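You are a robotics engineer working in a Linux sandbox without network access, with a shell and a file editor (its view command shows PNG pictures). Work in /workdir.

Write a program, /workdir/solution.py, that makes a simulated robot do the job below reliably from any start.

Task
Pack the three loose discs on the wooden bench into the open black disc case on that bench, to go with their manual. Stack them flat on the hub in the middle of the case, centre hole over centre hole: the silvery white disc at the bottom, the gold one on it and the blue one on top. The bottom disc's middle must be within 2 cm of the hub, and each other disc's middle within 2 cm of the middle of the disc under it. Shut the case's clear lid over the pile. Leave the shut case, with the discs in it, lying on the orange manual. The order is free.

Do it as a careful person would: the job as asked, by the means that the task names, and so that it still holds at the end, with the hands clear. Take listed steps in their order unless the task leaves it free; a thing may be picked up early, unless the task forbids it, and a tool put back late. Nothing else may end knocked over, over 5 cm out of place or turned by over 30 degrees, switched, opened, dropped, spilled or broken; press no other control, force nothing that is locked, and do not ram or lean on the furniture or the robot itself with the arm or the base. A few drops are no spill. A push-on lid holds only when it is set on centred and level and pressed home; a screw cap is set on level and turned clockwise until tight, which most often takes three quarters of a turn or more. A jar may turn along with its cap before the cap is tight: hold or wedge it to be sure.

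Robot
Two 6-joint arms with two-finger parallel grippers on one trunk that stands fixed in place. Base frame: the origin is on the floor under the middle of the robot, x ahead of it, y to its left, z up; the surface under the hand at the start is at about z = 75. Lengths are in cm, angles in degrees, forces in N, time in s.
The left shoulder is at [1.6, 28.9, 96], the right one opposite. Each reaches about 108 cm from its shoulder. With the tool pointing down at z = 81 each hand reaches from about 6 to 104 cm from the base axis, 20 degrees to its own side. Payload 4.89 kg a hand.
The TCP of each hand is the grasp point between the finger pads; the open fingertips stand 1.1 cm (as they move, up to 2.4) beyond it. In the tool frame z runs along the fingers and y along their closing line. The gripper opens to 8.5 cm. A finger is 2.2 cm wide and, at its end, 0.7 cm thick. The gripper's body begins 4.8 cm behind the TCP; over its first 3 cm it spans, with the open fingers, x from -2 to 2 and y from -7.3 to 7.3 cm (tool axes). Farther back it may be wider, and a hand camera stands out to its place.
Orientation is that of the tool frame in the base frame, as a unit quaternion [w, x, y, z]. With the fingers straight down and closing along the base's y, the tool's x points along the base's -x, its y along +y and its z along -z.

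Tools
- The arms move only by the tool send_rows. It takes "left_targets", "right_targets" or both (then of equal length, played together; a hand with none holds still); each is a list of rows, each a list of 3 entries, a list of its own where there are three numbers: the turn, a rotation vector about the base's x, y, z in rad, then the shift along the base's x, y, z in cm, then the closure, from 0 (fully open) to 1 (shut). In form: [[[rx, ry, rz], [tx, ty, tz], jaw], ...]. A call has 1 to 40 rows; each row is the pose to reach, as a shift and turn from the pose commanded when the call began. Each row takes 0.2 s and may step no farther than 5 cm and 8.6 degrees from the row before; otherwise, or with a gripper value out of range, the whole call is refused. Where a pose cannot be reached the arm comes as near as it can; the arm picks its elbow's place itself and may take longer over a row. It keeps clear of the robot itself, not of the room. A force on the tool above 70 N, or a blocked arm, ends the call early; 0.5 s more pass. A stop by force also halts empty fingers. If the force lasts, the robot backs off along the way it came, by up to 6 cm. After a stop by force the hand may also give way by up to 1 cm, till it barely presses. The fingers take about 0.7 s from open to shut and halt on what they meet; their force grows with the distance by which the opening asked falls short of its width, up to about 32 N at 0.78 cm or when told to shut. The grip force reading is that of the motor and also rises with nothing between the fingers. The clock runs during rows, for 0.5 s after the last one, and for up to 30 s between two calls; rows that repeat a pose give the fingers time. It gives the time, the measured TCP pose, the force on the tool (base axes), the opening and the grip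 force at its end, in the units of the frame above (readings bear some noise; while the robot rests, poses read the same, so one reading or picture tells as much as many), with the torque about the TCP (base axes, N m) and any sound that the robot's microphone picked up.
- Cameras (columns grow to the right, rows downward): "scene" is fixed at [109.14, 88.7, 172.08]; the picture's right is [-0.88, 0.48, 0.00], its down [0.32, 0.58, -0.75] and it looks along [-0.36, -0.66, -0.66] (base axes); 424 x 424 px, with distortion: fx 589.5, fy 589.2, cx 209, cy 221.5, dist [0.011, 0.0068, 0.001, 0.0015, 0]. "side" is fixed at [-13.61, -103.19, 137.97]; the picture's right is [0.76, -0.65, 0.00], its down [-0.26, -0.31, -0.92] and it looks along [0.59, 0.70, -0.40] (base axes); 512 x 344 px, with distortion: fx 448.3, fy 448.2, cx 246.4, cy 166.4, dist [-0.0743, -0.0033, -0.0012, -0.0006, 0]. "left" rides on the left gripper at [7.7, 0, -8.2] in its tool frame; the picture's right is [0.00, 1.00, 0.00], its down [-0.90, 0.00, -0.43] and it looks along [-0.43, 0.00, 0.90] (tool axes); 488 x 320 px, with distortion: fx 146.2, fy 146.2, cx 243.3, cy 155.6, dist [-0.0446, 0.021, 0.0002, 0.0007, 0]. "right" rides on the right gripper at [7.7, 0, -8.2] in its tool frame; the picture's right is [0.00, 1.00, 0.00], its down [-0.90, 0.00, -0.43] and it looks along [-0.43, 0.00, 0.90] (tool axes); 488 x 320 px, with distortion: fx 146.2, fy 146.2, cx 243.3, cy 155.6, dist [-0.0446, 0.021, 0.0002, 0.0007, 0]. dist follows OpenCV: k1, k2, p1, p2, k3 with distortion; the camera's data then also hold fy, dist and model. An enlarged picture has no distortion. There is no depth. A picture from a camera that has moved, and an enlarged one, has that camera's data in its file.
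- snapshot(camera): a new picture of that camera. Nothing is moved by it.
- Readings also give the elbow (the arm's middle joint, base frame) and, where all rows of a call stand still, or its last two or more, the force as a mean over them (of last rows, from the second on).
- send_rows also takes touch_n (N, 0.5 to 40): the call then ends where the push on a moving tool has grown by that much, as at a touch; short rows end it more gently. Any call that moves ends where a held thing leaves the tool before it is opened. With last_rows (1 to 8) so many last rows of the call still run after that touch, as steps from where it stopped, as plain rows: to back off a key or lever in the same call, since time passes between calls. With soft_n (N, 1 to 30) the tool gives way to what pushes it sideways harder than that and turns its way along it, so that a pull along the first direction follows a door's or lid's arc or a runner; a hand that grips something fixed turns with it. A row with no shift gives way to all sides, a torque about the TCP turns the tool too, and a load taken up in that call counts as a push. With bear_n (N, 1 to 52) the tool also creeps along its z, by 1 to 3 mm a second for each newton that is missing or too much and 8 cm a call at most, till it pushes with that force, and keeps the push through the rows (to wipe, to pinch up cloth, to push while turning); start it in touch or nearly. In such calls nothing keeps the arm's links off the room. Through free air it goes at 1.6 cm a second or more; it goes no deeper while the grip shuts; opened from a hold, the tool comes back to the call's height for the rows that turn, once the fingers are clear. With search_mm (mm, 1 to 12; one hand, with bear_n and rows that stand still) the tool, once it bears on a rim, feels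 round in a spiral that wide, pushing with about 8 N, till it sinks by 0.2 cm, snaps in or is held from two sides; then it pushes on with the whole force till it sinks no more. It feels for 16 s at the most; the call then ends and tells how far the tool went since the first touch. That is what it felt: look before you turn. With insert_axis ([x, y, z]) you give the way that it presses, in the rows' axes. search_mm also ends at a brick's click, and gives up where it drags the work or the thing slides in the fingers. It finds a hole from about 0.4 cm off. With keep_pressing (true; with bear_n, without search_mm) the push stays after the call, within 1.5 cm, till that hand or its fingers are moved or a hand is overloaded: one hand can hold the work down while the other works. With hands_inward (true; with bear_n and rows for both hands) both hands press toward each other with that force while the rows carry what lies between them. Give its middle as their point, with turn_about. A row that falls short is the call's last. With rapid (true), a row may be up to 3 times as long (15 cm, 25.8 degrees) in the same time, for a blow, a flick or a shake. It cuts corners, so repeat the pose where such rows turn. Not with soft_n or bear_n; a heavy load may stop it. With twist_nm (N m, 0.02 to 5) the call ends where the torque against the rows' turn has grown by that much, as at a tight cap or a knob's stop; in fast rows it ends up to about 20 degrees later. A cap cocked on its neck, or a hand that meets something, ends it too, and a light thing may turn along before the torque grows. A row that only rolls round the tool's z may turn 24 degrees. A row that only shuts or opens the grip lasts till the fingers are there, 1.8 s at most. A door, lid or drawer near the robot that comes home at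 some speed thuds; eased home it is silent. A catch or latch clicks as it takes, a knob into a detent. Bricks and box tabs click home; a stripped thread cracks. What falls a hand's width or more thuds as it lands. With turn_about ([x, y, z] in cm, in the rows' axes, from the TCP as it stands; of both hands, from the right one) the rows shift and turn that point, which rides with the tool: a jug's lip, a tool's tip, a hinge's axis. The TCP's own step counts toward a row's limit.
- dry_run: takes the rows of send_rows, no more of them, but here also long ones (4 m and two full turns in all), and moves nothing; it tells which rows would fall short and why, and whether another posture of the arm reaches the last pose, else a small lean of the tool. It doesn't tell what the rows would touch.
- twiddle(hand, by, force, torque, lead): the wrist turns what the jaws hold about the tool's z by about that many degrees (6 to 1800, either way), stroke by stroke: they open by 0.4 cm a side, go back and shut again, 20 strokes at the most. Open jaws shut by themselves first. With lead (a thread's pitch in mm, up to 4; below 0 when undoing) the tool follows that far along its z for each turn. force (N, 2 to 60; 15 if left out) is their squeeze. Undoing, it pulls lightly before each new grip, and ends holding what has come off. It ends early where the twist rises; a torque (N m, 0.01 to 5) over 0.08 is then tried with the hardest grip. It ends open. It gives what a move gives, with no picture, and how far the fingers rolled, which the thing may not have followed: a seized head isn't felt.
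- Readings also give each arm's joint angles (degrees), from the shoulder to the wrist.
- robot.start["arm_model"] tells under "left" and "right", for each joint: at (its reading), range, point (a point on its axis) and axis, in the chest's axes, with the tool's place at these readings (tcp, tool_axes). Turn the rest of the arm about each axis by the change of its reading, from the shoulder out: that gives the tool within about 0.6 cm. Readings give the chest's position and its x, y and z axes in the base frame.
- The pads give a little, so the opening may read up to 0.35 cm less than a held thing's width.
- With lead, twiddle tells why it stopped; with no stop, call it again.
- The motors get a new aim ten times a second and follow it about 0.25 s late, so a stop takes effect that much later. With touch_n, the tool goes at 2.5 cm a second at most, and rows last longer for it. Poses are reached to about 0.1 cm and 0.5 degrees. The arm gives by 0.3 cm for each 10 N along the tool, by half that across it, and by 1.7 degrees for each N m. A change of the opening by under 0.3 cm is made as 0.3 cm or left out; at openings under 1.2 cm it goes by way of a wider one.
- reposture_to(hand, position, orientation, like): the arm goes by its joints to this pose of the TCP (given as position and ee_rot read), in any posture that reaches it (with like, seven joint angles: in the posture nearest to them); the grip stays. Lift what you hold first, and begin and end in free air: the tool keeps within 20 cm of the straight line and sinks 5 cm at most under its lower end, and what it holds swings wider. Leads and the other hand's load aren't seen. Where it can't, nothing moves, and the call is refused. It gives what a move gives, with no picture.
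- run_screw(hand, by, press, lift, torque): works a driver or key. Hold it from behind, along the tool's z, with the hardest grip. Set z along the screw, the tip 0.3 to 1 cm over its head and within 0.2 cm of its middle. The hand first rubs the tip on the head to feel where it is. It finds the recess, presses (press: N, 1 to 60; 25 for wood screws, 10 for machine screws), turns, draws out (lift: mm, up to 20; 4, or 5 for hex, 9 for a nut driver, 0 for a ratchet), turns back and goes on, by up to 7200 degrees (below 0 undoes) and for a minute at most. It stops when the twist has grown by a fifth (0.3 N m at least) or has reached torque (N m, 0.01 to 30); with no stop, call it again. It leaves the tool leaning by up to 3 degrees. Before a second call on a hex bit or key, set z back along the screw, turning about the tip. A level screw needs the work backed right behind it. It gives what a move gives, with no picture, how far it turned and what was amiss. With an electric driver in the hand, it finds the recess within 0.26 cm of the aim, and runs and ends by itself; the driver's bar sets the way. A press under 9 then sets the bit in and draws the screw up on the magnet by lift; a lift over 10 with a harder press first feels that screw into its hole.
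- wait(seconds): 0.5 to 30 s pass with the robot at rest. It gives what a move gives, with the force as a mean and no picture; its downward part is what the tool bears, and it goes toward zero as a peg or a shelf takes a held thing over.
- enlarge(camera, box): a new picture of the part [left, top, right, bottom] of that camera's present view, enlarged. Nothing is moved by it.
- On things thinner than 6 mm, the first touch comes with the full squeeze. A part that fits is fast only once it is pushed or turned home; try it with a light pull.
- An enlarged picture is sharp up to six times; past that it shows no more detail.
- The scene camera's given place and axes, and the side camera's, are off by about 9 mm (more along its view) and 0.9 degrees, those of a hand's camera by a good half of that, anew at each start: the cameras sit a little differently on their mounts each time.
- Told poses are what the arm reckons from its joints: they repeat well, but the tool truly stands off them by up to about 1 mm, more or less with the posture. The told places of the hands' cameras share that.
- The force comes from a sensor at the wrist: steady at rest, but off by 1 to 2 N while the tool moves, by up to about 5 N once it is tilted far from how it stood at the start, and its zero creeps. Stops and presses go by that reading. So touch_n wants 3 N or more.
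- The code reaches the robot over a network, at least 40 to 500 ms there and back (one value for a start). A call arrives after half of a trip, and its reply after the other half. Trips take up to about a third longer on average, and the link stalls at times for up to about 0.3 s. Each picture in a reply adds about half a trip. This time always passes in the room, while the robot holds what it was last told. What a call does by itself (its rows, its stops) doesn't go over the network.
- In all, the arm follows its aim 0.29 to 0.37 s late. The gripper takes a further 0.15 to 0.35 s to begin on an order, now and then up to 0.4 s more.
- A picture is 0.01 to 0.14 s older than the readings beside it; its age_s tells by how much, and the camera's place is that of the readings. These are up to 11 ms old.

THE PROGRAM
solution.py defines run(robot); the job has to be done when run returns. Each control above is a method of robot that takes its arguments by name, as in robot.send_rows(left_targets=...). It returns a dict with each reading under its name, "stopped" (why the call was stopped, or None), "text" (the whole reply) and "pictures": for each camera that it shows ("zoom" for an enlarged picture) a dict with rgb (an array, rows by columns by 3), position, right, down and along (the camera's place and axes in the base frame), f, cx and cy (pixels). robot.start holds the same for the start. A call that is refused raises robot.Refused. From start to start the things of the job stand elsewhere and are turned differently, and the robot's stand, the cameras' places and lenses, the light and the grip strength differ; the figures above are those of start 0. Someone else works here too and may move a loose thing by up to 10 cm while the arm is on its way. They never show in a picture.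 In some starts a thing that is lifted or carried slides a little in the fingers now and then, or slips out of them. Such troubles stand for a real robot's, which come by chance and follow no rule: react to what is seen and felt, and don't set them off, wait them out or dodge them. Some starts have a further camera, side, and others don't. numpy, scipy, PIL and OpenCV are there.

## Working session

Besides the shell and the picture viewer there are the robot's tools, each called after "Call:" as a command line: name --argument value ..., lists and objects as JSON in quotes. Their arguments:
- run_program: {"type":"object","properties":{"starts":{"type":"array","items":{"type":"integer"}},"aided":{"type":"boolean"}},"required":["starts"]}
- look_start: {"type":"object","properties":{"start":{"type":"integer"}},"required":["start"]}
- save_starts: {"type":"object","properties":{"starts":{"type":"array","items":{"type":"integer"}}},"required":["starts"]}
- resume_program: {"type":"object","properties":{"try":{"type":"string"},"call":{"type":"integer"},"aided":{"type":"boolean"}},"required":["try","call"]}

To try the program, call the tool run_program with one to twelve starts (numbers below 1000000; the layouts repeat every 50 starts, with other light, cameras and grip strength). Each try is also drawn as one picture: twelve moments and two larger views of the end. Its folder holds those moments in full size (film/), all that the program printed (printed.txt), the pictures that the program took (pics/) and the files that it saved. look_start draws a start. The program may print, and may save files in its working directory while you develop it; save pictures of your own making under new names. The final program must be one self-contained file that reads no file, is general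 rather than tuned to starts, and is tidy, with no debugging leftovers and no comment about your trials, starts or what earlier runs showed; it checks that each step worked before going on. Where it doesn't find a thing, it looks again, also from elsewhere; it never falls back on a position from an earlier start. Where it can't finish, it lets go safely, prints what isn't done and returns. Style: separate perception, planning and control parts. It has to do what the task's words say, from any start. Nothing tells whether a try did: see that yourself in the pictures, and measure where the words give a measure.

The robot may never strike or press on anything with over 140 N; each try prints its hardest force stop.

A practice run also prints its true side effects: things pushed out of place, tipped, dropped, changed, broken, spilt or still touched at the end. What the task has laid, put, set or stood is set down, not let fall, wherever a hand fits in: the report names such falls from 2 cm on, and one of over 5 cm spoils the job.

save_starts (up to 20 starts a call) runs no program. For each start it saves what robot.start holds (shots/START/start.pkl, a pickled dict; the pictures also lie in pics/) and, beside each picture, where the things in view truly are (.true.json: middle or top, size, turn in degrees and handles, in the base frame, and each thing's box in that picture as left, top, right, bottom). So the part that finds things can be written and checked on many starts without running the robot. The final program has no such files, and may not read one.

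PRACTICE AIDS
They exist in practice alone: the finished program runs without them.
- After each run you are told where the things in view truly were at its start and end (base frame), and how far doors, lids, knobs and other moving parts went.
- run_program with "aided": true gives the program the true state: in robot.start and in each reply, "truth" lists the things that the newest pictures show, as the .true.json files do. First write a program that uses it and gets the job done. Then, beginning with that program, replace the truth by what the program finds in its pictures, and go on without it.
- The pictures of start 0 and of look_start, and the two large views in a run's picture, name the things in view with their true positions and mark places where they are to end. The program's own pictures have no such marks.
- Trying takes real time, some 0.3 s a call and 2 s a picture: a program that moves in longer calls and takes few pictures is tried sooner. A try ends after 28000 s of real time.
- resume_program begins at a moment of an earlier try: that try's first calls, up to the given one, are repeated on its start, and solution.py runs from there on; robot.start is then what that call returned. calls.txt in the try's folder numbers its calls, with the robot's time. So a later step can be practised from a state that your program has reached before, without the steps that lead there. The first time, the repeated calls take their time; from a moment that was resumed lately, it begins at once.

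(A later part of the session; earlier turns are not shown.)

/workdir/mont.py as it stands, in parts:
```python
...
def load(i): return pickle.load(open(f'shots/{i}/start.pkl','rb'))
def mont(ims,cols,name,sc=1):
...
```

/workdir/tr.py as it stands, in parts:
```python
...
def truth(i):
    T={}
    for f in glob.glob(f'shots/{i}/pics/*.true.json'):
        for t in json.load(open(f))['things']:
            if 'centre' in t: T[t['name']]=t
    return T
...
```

```bash
cd /workdir && ls && cat lib0.py && cat exp.py && cat per0.py && cat kin.py && cat mont.py tr.py last.py short.sh
```

```text
exp.py
kin.py
last.py
lib0.py
mont.py
per0.py
pics
runs
short.sh
shots
solution.py
start0
tr.py
v
import numpy as np, cv2, pickle, time
from scipy.spatial.transform import Rotation as Rot
np.set_printoptions(precision=2,suppress=True,linewidth=200)
def q2R(q): return Rot.from_quat([q[1],q[2],q[3],q[0]]).as_matrix()
def R2q(R):
    x,y,z,w=Rot.from_matrix(R).as_quat(); return [float(w),float(x),float(y),float(z)]
def Rz(a): return Rot.from_rotvec([0,0,np.radians(a)]).as_matrix()
DOWN=np.diag([-1.,1,-1])
def down(yaw=0,lean=0): return Rz(yaw)@Rot.from_rotvec([0,np.radians(lean),0]).as_matrix()@DOWN
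def level(yaw,cam=1,pitch=0):
    z=np.array([1.,0,0]); y=np.array([0,0,1.])*cam
    return Rz(yaw)@Rot.from_rotvec([0,np.radians(pitch),0]).as_matrix()@np.c_[np.cross(y,z),y,z]
class X:
    def __init__(s,robot):
        s.r=robot; s.last=robot.start; s.jaw={h:(0. if robot.start[h+'_width']>8 else 1.) for h in('left','right')}; s.n=0; s.truth={}; s.note(robot.start,'start')
    def note(s,rep,tag,h=None):
        if 'left_position' in rep: s.last=rep
        for t in rep.get('truth',[]) or []:
            if isinstance(t,dict) and 'centre' in t: s.truth[t['name']]=t
        if h: print(tag,h,'t',rep['time'],'p',rep[h+'_position'],'q',rep[h+'_ee_rot'],'F',rep[h+'_wrist_force'],'M',rep[h+'_moment'],'w',rep[h+'_width'],'g',rep[h+'_grip_force'],'J',rep[h+'_joint angles'],'STOP',rep['stopped'],list(rep.get('pictures',{})))
        return rep
    def p(s,h): return np.array(s.last[h+'_position'])
    def R(s,h): return q2R(s.last[h+'_ee_rot'])
    def go(s,h,p=None,R=None,jaw=None,d=None,step=3.,turn=7.,hold=1,tag='go',**kw):
        d=np.array(d,float) if d is not None else (np.zeros(3) if p is None else np.array(p)-s.p(h))
        rv=np.zeros(3) if R is None else Rot.from_matrix(R@s.R(h).T).as_rotvec()
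        n=int(max(1,np.ceil(np.linalg.norm(d)/step),np.ceil(np.degrees(np.linalg.norm(rv))/turn)))
        if jaw is not None: s.jaw[h]=jaw
        rows=[[(rv*k/n).tolist(),(d*k/n).tolist(),s.jaw[h]] for k in list(range(1,n+1))+[n]*hold]
        t=time.time()
        rep=s.r.send_rows(**{h+'_targets':rows},**kw)
        return s.note(rep,f'{tag} {time.time()-t:.1f}s',h)
    def snap(s,cam,box=None):
        rep=s.r.snapshot(camera=cam) if box is None else s.r.enlarge(camera=cam,box=box)
        s.note(rep,'snap'); return rep
def run(robot):
    x=X(robot); E=56.4; x.jaw={'left':0.,'right':0.8}
    x.note(robot.wait(seconds=0.5),'w')
    def T(n):
        t=x.truth[n]; print('   TRUTH',n,t['centre'],t.get('yaw'),t.get('tilt'),t.get('now')); return t
    def hub():
        t=T('silver disc case'); a=np.radians(t['yaw']); T('silver disc case lid')
        return np.array(t['centre'][:2])+0.5*np.array([np.cos(a),np.sin(a)]),t['yaw']
    ax=np.array([1,1,0])/2**.5
    x.snap('left'); h,yaw=hub()
    x.go('left',[h[0]+1,h[1],78.],down(0))
    x.go('left',d=[0,0,-2],step=0.4,touch_n=4,hold=0)
    x.go('left',d=[0,0,0],hold=3,bear_n=6)
    x.go('left',d=[(E+6.6-3.6-h[0])*1.1,0,0],R=down(-3),step=0.6,bear_n=6,hold=2); hub()
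    x.go('left',d=[0,0,18]); x.snap('left',[140,0,350,210]); h,yaw=hub()
    tip=np.array([h[0]-6.6+2,h[1]-6.45+2,75.6]); tcp=tip-2.4*ax
    x.go('right',tcp-4*ax,level(45,1),jaw=0.65)
    x.go('right',tcp,level(45,1),step=1)
    x.go('right',jaw=1.,hold=3); hub()
    x.go('right',d=[0,0,2.3],step=0.5); hub(); x.note(robot.wait(seconds=0.5),'w','right')
    x.snap('left'); x.snap('right',[170,120,320,260]); m=T('manual')['centre']
    x.go('right',d=[m[0]-6.4-3.3+6.6-h[0],m[1]-h[1],0],step=2); x.snap('left'); h,yaw=hub()
    x.go('right',d=[0,0,-1.2],step=0.2,touch_n=3); hub()
    x.go('right',jaw=0.7,hold=2); hub()
    x.go('right',d=-4*ax,step=1); hub(); T('manual')
    x.go('left',[55,25,100])
    x.go('right',d=[0,0,22])
    rep=robot.reposture_to(hand='right',position=[55,-45,100],orientation=R2q(down(0)),like=[0,10,0,95,105,90,0]); x.note(rep,'repost','right')
    x.go('right',[60,-45,92],jaw=0.); x.snap('right',[140,0,350,210]); h,yaw=hub()
    x.go('right',[h[0]+1,h[1],79.6],down(0))
    x.go('right',d=[0,0,-2],step=0.4,touch_n=4,hold=0)
    x.go('right',d=[0,0,0],hold=3,bear_n=4)
    x.go('right',d=[(m[0]-0.5-h[0])*1.1,m[1]-h[1],0],step=0.4,bear_n=4,hold=2); hub(); T('manual')
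    x.go('right',d=[0,0,15]); x.snap('right',[140,0,350,210]); h,yaw=hub(); T('library disc')
import numpy as np, cv2, json
def loadpic(path):
    d=json.load(open(path[:-4]+'.json')); d={k:(np.array(v) if isinstance(v,list) else v) for k,v in d.items()}; d['rgb']=cv2.imread(path)[:,:,::-1].copy(); return d
def project(c,P):
    D=np.asarray(P,float)-c['position']; z=D@c['along']; x=D@c['right']/z; y=D@c['down']/z
    if 'dist' in c:
        k1,k2,p1,p2,k3=c['dist']; r=x*x+y*y; g=1+k1*r+k2*r*r+k3*r**3
        x,y=x*g+2*p1*x*y+p2*(r+2*x*x), y*g+p1*(r+2*y*y)+2*p2*x*y
    u=c['f']*x+c['cx']; v=c.get('fy',c['f'])*y+c['cy']
    return np.where(z>0,u,-1),np.where(z>0,v,-1)
def rect(c,x0,x1,y0,y1,z,res):
    X,Y=np.meshgrid(np.arange(x0,x1,res),np.arange(y0,y1,res),indexing='ij')
    u,v=project(c,np.dstack([X,Y,np.full_like(X,z)]))
    return cv2.remap(c['rgb'],u.astype('f4'),v.astype('f4'),cv2.INTER_CUBIC)
import numpy as np, pickle
from scipy.spatial.transform import Rotation as Rot
from scipy.optimize import least_squares
s=pickle.load(open('shots/0/start.pkl','rb'))
M=s['arm_model']; C=np.array(s['chest position'])
def fk(h,q):
    m=M[h]; R=np.eye(3); t=np.zeros(3); pts=[]
    for i in range(7):
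        p=np.array(m['point'][i]); pts.append(R@p+t+C)
        a=np.array(m['axis'][i])
        if not a.any(): continue
        r=Rot.from_rotvec(a/np.linalg.norm(a)*np.radians(q[i]-m['at'][i])).as_matrix()
        t=R@(p-r@p)+t; R=R@r
    return R@np.array(m['tcp'])+t+C, R@np.array(m['tool_axes']).T, pts
def ik(h,p,Rt,n=40):
    m=M[h]; idx=[0,1,3,4,5,6]; lo=np.array([m['range'][i][0] for i in idx]); hi=np.array([m['range'][i][1] for i in idx])
    def full(x):
        q=np.zeros(7); q[idx]=x; return q
    def f(x):
        P,R,_=fk(h,full(x)); return np.r_[P-p,20*Rot.from_matrix(R@Rt.T).as_rotvec()]
    out=[]; rng=np.random.default_rng(0)
    for k in range(n):
        r=least_squares(f,rng.uniform(lo,hi),bounds=(lo,hi),max_nfev=60)
        if r.cost<1e-3 and not any(np.abs(full(r.x)-o).max()<2 for o in out): out.append(full(r.x))
    return out
def level(yaw,cam):
    z=np.array([np.cos(np.radians(yaw)),np.sin(np.radians(yaw)),0]); y=np.array([0,0,1.])*cam
    return np.c_[np.cross(y,z),y,z]
if __name__=='__main__':
    np.set_printoptions(precision=0,suppress=True,linewidth=200)
    for h,p,yaw in [('right',[50,-45,76],0),('right',[50,-20,76],0),('right',[50,0,76],0),('right',[50,0,76],30),('left',[50,-20,76],0),('left',[50,-20,76],-30),('left',[50,-45,76],-30),('left',[50,30,76],0)]:
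        print(h,p,yaw)
        for q in ik(h,np.array(p),level(yaw,1),25):
            print('   ',q,[x for x in fk(h,q)[2][3:]])
import pickle,sys,numpy as np,cv2
def load(i): return pickle.load(open(f'shots/{i}/start.pkl','rb'))
def mont(ims,cols,name,sc=1):
    h=max(i.shape[0] for i in ims); w=max(i.shape[1] for i in ims)
    rows=(len(ims)+cols-1)//cols
    M=np.zeros((rows*h,cols*w,3),np.uint8)
    for k,i in enumerate(ims):
        M[k//cols*h:k//cols*h+i.shape[0],k%cols*w:k%cols*w+i.shape[1]]=i
    if sc!=1: M=cv2.resize(M,None,fx=sc,fy=sc,interpolation=cv2.INTER_CUBIC)
    cv2.imwrite(name,M[:,:,::-1])
import json,glob
def truth(i):
    T={}
    for f in glob.glob(f'shots/{i}/pics/*.true.json'):
        for t in json.load(open(f))['things']:
            if 'centre' in t: T[t['name']]=t
    return T
IDS=list(range(40))+list(range(50,90))
import sys,glob
from mont import *
d=sys.argv[1]; a=int(sys.argv[2]); b=int(sys.argv[3]) if len(sys.argv)>3 and sys.argv[3]!='-' else None
f=sorted(glob.glob(d+'/pics/*.png'))[a:b]; print([n.split('/')[-1] for n in f])
ims=[]
for n in f:
    im=cv2.imread(n)[:,:,::-1].copy(); cv2.putText(im,n.split('/')[-1][:-4],(3,14),0,0.5,(255,255,0),1); ims.append(im)
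mont(ims,int(sys.argv[4]) if len(sys.argv)>4 else 3,'v/a.png',float(sys.argv[5]) if len(sys.argv)>5 else 1)
sed -e 's/ q \[[^]]*\]//; s/ M \[[^]]*\]//; s/ J \[[^]]*\]//; s/STOP None.*//; s/: the force on the tool ch.*//' $1 | cut -c1-${2:-170}
```

View /workdir/start0/pics/000_scene.png

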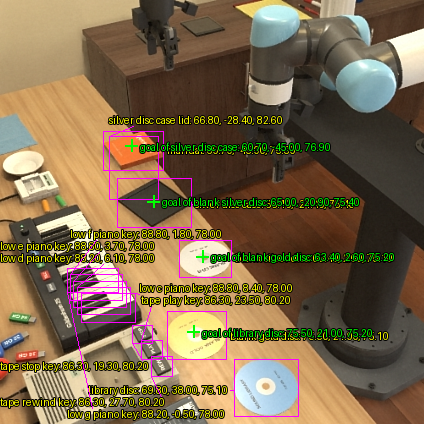

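```bash
cd /workdir && ls runs runs/*/pics | head -120; for r in runs/00[5678]*; do echo $r; wc -l $r/calls.txt; done
```

```text
runs:
003_start0
004_start0
005_start0
006_start0
007_start0
008_start0

runs/003_start0/pics:
000_left.json
000_left.png
000_right.json
000_right.png
000_scene.json
000_scene.png
000_side.json
000_side.png
002_right.json
002_right.png
003_zoom.json
003_zoom.png
005_zoom.json
005_zoom.png
008_zoom.json
008_zoom.png
023_zoom.json
023_zoom.png
031_zoom.json
031_zoom.png

runs/004_start0/pics:
098_scene.json
098_scene.png
099_side.json
099_side.png

runs/005_start0/pics:
000_left.json
000_left.png
000_right.json
000_right.png
000_scene.json
000_scene.png
000_side.json
000_side.png
002_right.json
002_right.png
010_right.json
010_right.png
014_left.json
014_left.png
021_zoom.json
021_zoom.png
031_zoom.json
031_zoom.png
032_right.json
032_right.png
033_zoom.json
033_zoom.png
036_zoom.json
036_zoom.png
037_zoom.json
037_zoom.png

runs/006_start0/pics:
038_zoom.json
038_zoom.png
042_left.json
042_left.png
049_zoom.json
049_zoom.png
056_zoom.json
056_zoom.png
059_zoom.json
059_zoom.png
061_zoom.json
061_zoom.png
063_zoom.json
063_zoom.png
067_left.json
067_left.png
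083_left.json
083_left.png
089_zoom.json
089_zoom.png
097_zoom.json
097_zoom.png
099_zoom.json
099_zoom.png
101_zoom.json
101_zoom.png
103_zoom.json
103_zoom.png
107_left.json
107_left.png
122_left.json
122_left.png
128_zoom.json
128_zoom.png
135_zoom.json
135_zoom.png
137_zoom.json
137_zoom.png
140_zoom.json
140_zoom.png
142_zoom.json
142_zoom.png

runs/007_start0/pics:
143_zoom.json
143_zoom.png
146_left.json
146_left.png
148_left.json
148_left.png
163_zoom.json
163_zoom.png
167_zoom.json
167_zoom.png

runs/005_start0
30 runs/005_start0/calls.txt
runs/006_start0
114 runs/006_start0/calls.txt
runs/007_start0
136 runs/007_start0/calls.txt
runs/008_start0
167 runs/008_start0/calls.txt
```

```bash
cd /workdir && python3 -c "
from mont import *
ims=[]
for i in [1,2,3,4]:
    s=load(i)
    for c in ['scene','left','right']:
        ims.append(s['pictures'][c]['rgb'])
    print(i,s['left_position'],s['right_position'],s['left_ee_rot'],list(s['pictures']))
mont(ims,3,'v/a.png')
print(s.keys()); print({k:v for k,v in s['pictures']['left'].items() if k!='rgb'})
"
```

```text
1 [55.11, 10.16, 105.98] [60.34, -42.19, 112.17] [-0.001, -0.001, 1.0, 0.0] ['scene', 'right', 'left', 'side']
2 [55.93, 24.45, 104.05] [52.43, -19.8, 110.95] [0.0, 0.0, 1.0, 0.0] ['scene', 'right', 'left', 'side']
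3 [54.47, 13.31, 108.39] [51.9, -31.31, 110.56] [0.0, 0.0, 1.0, 0.0] ['scene', 'right', 'left', 'side']
4 [53.77, 15.81, 109.13] [56.23, -33.38, 106.41] [0.0, 0.001, 1.0, 0.0] ['scene', 'right', 'left', 'side']
dict_keys(['stopped', 'text', 'time', 'left_position', 'left_ee_rot', 'left_wrist_force', 'left_moment', 'left_width', 'left_grip_force', 'left_joint angles', 'left_elbow', 'right_position', 'right_ee_rot', 'right_wrist_force', 'right_moment', 'right_width', 'right_grip_force', 'right_joint angles', 'right_elbow', 'chest position', 'chest axes', 'pictures', 'arm_model'])
{'position': array([ 46.06,  15.84, 117.26]), 'right': array([ 8.0e-04,  1.0e+00, -1.1e-03]), 'down': array([ 9.024e-01, -1.000e-04,  4.309e-01]), 'along': array([ 0.4309, -0.0013, -0.9024]), 'f': 146.2, 'cx': 243.3, 'cy': 155.6, 'fy': 146.2, 'dist': array([-0.0446,  0.021 ,  0.0002,  0.0007,  0.    ]), 'model': 'radial', 'age_s': 0.123}
```

View /workdir/v/a.png

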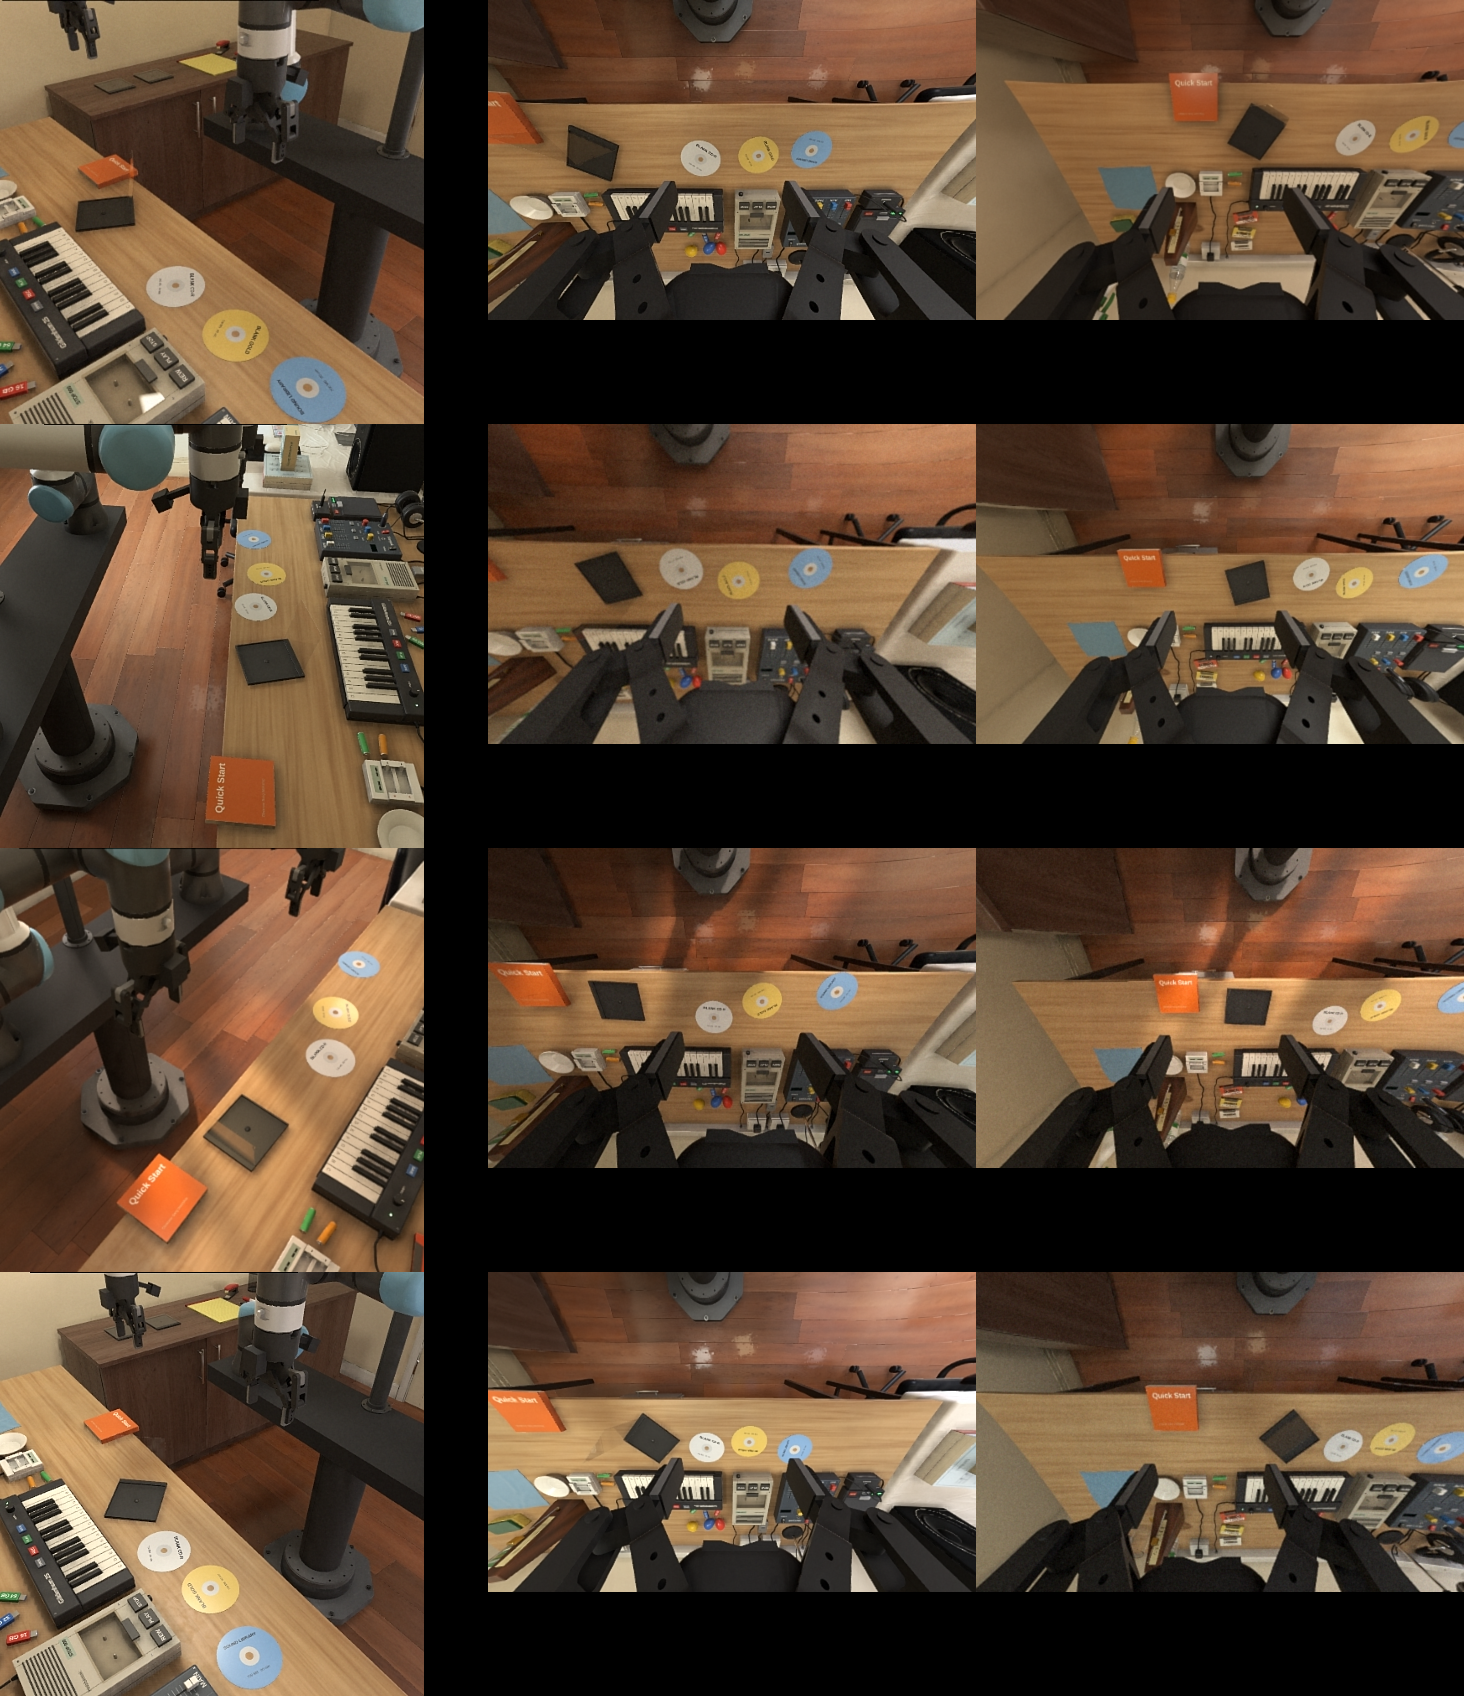

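```bash
cd /workdir && python3 - <<'E'
import glob
from mont import *
f=sorted(glob.glob('runs/005*/pics/*.png'))[4:]+sorted(glob.glob('runs/006*/pics/*.png'))
ims=[]
for n in f[:20]:
    im=cv2.imread(n)[:,:,::-1].copy(); cv2.putText(im,n.split('/')[-1][:-4],(3,14),0,0.5,(255,255,0),1); ims.append(im)
mont(ims,4,'v/b.png')
E
```

```text
(no output)
```

View /workdir/v/b.png

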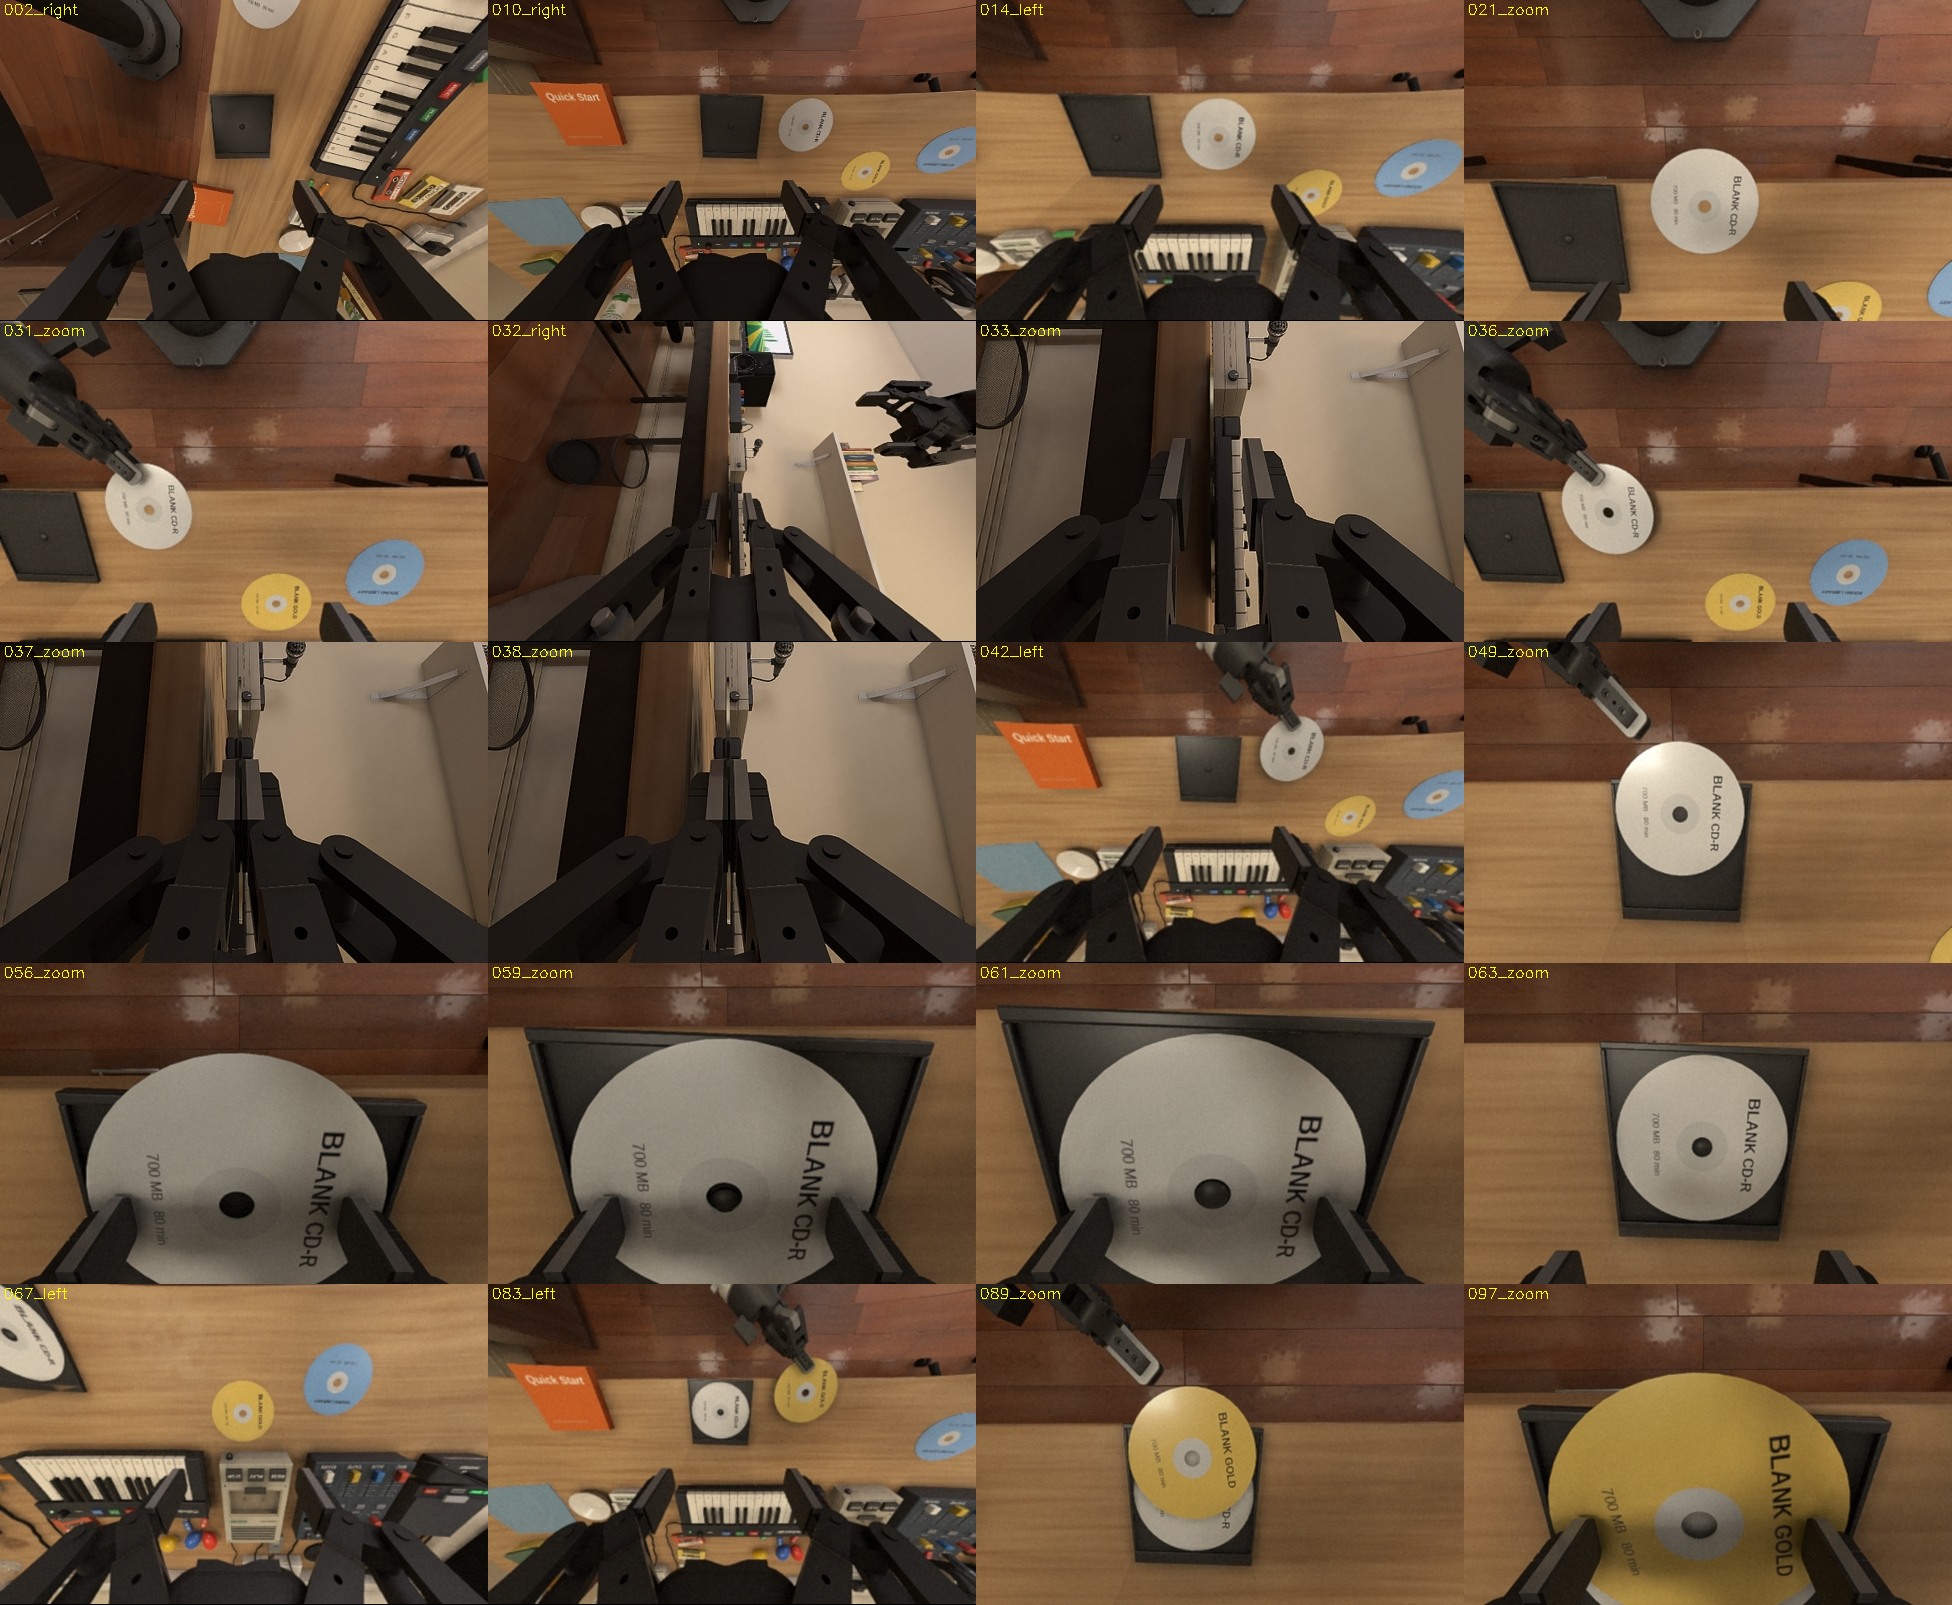

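```bash
cd /workdir && python3 - <<'E'
from tr import *
import numpy as np
for i in range(40):
    T=truth(i); m=T['manual']['centre']; E=m[0]-4.3
    f=lambda n:'(%4.1f,%5.1f)'%(T[n]['centre'][0]-E,T[n]['centre'][1])
    print(i,'E %.1f'%E,'ym',m[1],T['manual'].get('yaw'),'case',f('silver disc case'),'%4.0f'%T['silver disc case']['yaw'],f('blank silver disc'),f('blank gold disc'),f('library disc'))
print(T['silver disc case'],T['manual'],T['silver disc case lid'])
print([ (n,t['centre']) for n,t in T.items()])
E
```

```text
0 E 56.4 ym -45.0 -90.0 case ( 8.7,-21.4)  104 ( 7.0,  2.6) (19.1, 21.0) (13.4, 38.0)
1 E 51.4 ym -50.0 -90.0 case (14.8,-31.5)  -28 (16.2,  1.1) (15.1, 18.4) (13.4, 34.0)
2 E 56.4 ym -45.0 -90.0 case (10.4,-10.5) -164 ( 7.1, 10.5) (10.4, 26.5) ( 6.3, 46.3)
3 E 56.4 ym -45.0 -90.0 case ( 9.5,-22.8)   87 (15.1,  6.9) ( 9.2, 21.9) ( 5.9, 44.2)
4 E 56.4 ym -45.0 -90.0 case (14.0,-10.9)   47 (17.2,  7.4) (14.7, 21.8) (17.7, 37.9)
5 E 61.4 ym -45.0 -90.0 case (12.3,-17.5)   99 ( 6.6,  6.8) (18.7, 22.6) (10.8, 39.5)
6 E 56.4 ym -45.0 -90.0 case (10.1,-21.0)  -62 ( 6.7,  3.3) (13.2, 22.3) ( 9.4, 43.2)
7 E 56.4 ym -45.0 -90.0 case (10.8,-21.7)  138 (19.4,  3.9) (16.5, 24.8) (11.9, 43.6)
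8 E 51.4 ym -40.0 -90.0 case ( 9.5,-20.2)  143 ( 8.2,  5.4) (18.1, 27.9) (15.7, 44.5)
9 E 61.4 ym -50.0 -90.0 case ( 9.7,-24.7)  107 (11.7, -1.8) ( 8.0, 17.2) (14.0, 34.9)
10 E 56.4 ym -45.0 -90.0 case (13.0,-15.2)  -16 (13.6,  4.5) (15.5, 24.6) (10.8, 49.1)
11 E 56.4 ym -50.0 -90.0 case ( 8.5,-12.6)  168 (17.2,  4.4) (15.7, 21.6) ( 7.1, 46.4)
12 E 61.4 ym -45.0 -90.0 case ( 7.0,-18.8)  -69 (17.9,  0.0) ( 5.7, 19.8) (14.4, 44.0)
13 E 56.4 ym -45.0 -90.0 case (16.7, -8.9)  112 (16.6, 12.5) (19.5, 25.3) (17.8, 47.2)
14 E 51.4 ym -50.0 -90.0 case (10.6,-29.7)  -39 (17.3, -1.4) (10.5, 18.8) (18.4, 34.7)
15 E 56.4 ym -50.0 -90.0 case (13.2,-30.9)   25 ( 8.2, -4.6) (10.9, 12.6) (12.7, 36.7)
16 E 61.4 ym -40.0 -90.0 case (14.5,-19.3) -167 (14.2, 10.8) (11.0, 25.7) (10.7, 42.2)
17 E 56.4 ym -40.0 -90.0 case (13.0, -3.7)   83 ( 8.6, 12.0) ( 6.5, 28.4) ( 9.6, 43.8)
18 E 56.4 ym -50.0 -90.0 case (15.0,-28.8) -170 (11.9, -3.2) ( 6.5, 18.5) (11.5, 36.4)
19 E 56.4 ym -45.0 -90.0 case (15.4,-11.7)   52 (17.5,  7.3) ( 7.9, 21.7) (12.7, 47.9)
20 E 61.4 ym -40.0 -90.0 case ( 7.0,-18.2) -122 (17.5, 13.3) (12.8, 29.7) ( 9.0, 49.0)
21 E 56.4 ym -45.0 -90.0 case ( 7.1,-23.7)   52 (12.0,  5.8) (11.5, 26.2) (14.4, 40.6)
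22 E 56.4 ym -50.0 -90.0 case ( 9.2,-22.3)   57 (16.0,  1.0) ( 8.9, 22.8) ( 6.5, 42.7)
23 E 61.4 ym -40.0 -90.0 case ( 9.3, -5.2)   84 ( 5.4, 11.6) (13.6, 32.9) ( 7.6, 55.0)
24 E 51.4 ym -40.0 -90.0 case ( 9.9,-12.8)   39 (11.2,  5.3) ( 8.8, 25.1) (13.6, 50.5)
25 E 56.4 ym -45.0 -90.0 case (13.4,-16.8) -112 (15.5,  2.5) (10.1, 21.1) (11.7, 41.1)
26 E 61.4 ym -45.0 -90.0 case ( 6.7,-12.1)    7 (15.4,  9.9) ( 8.2, 29.1) (14.0, 48.9)
27 E 51.4 ym -45.0 -90.0 case (16.6,-12.3)  -87 ( 8.3,  3.7) (12.5, 25.3) ( 5.6, 41.1)
28 E 51.4 ym -45.0 -90.0 case (10.3,-14.1)  108 (11.4,  5.1) (17.6, 23.2) (15.8, 50.9)
29 E 56.4 ym -45.0 -90.0 case ( 5.7,-16.6)   87 ( 7.3,  5.3) (12.9, 23.5) (17.1, 49.4)
30 E 56.4 ym -50.0 -90.0 case (17.2,-19.0)   95 ( 6.1,  6.3) (12.8, 21.9) ( 9.5, 40.4)
31 E 56.4 ym -45.0 -90.0 case (14.1,-24.5)   58 (17.8,  3.1) (11.8, 24.1) ( 5.8, 40.3)
32 E 56.4 ym -40.0 -90.0 case (12.3, -6.4)  167 (12.3, 10.8) (16.4, 28.3) (12.8, 47.5)
33 E 56.4 ym -45.0 -90.0 case (13.2,-11.3)  -30 (11.7, 10.3) (19.1, 27.8) (10.7, 50.0)
34 E 51.4 ym -40.0 -90.0 case (13.7, -4.3) -117 (13.9, 15.0) (15.6, 32.2) (13.3, 56.6)
35 E 61.4 ym -45.0 -90.0 case (12.9,-16.5) -125 (11.6,  2.2) (16.7, 20.3) (16.2, 42.6)
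36 E 56.4 ym -50.0 -90.0 case (11.0,-28.1) -169 (14.9, -3.9) (17.4, 14.2) (18.1, 33.2)
37 E 56.4 ym -45.0 -90.0 case (14.6,-15.4) -102 (11.5,  8.4) ( 5.3, 23.2) ( 6.2, 51.2)
38 E 56.4 ym -45.0 -90.0 case ( 7.5, -7.8)   76 ( 6.3, 10.1) ( 6.1, 29.2) (17.9, 51.1)
39 E 56.4 ym -40.0 -90.0 case (14.4, -4.8)  -30 ( 8.6, 12.0) (17.3, 26.9) (12.7, 48.7)
{'name': 'silver disc case', 'centre': [70.8, -4.8, 75.4], 'size': [14.2, 12.9, 0.8], 'yaw': -30.0, 'tilt': 0, 'foot_top_z': [75.0, 75.8], 'box': [119, 136, 176, 192]} {'name': 'manual', 'centre': [60.7, -40.0, 75.8], 'size': [12.8, 1.6, 12.6], 'yaw': -90.0, 'tilt': 90, 'foot_top_z': [75.0, 76.6], 'box': [-31, 102, 39, 156]} {'name': 'silver disc case lid', 'centre': [64.5, -1.2, 82.6], 'handles': [[63.5, -0.7, 89.0]], 'moves': 'turns', 'axis': [-0.5, -0.87, 0.0], 'pivot': [65.6, -1.8, 75.9], 'now': 100.0, 'shut_open': [0.0, 120.0], 'box': [77, 140, 172, 185]}
[('blank silver disc', [65.0, 12.0, 75.1]), ('blank gold disc', [73.7, 26.9, 75.1]), ('library disc', [69.1, 48.7, 75.1]), ('silver disc case lid', [64.5, -1.2, 82.6]), ('silver disc case', [70.8, -4.8, 75.4]), ('manual', [60.7, -40.0, 75.8]), ('tape stop key', [86.3, 24.3, 80.2]), ('tape play key', [86.3, 28.5, 80.2]), ('tape rewind key', [86.3, 32.7, 80.2]), ('low c piano key', [88.8, 13.4, 78.0]), ('low d piano key', [88.2, 11.1, 78.0]), ('main fader', [86.7, 42.8, 80.2]), ('low e piano key', [88.8, 8.7, 78.0]), ('tape player lid', [93.8, 28.5, 80.1]), ('low f piano key', [88.8, 6.8, 78.0])]
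```

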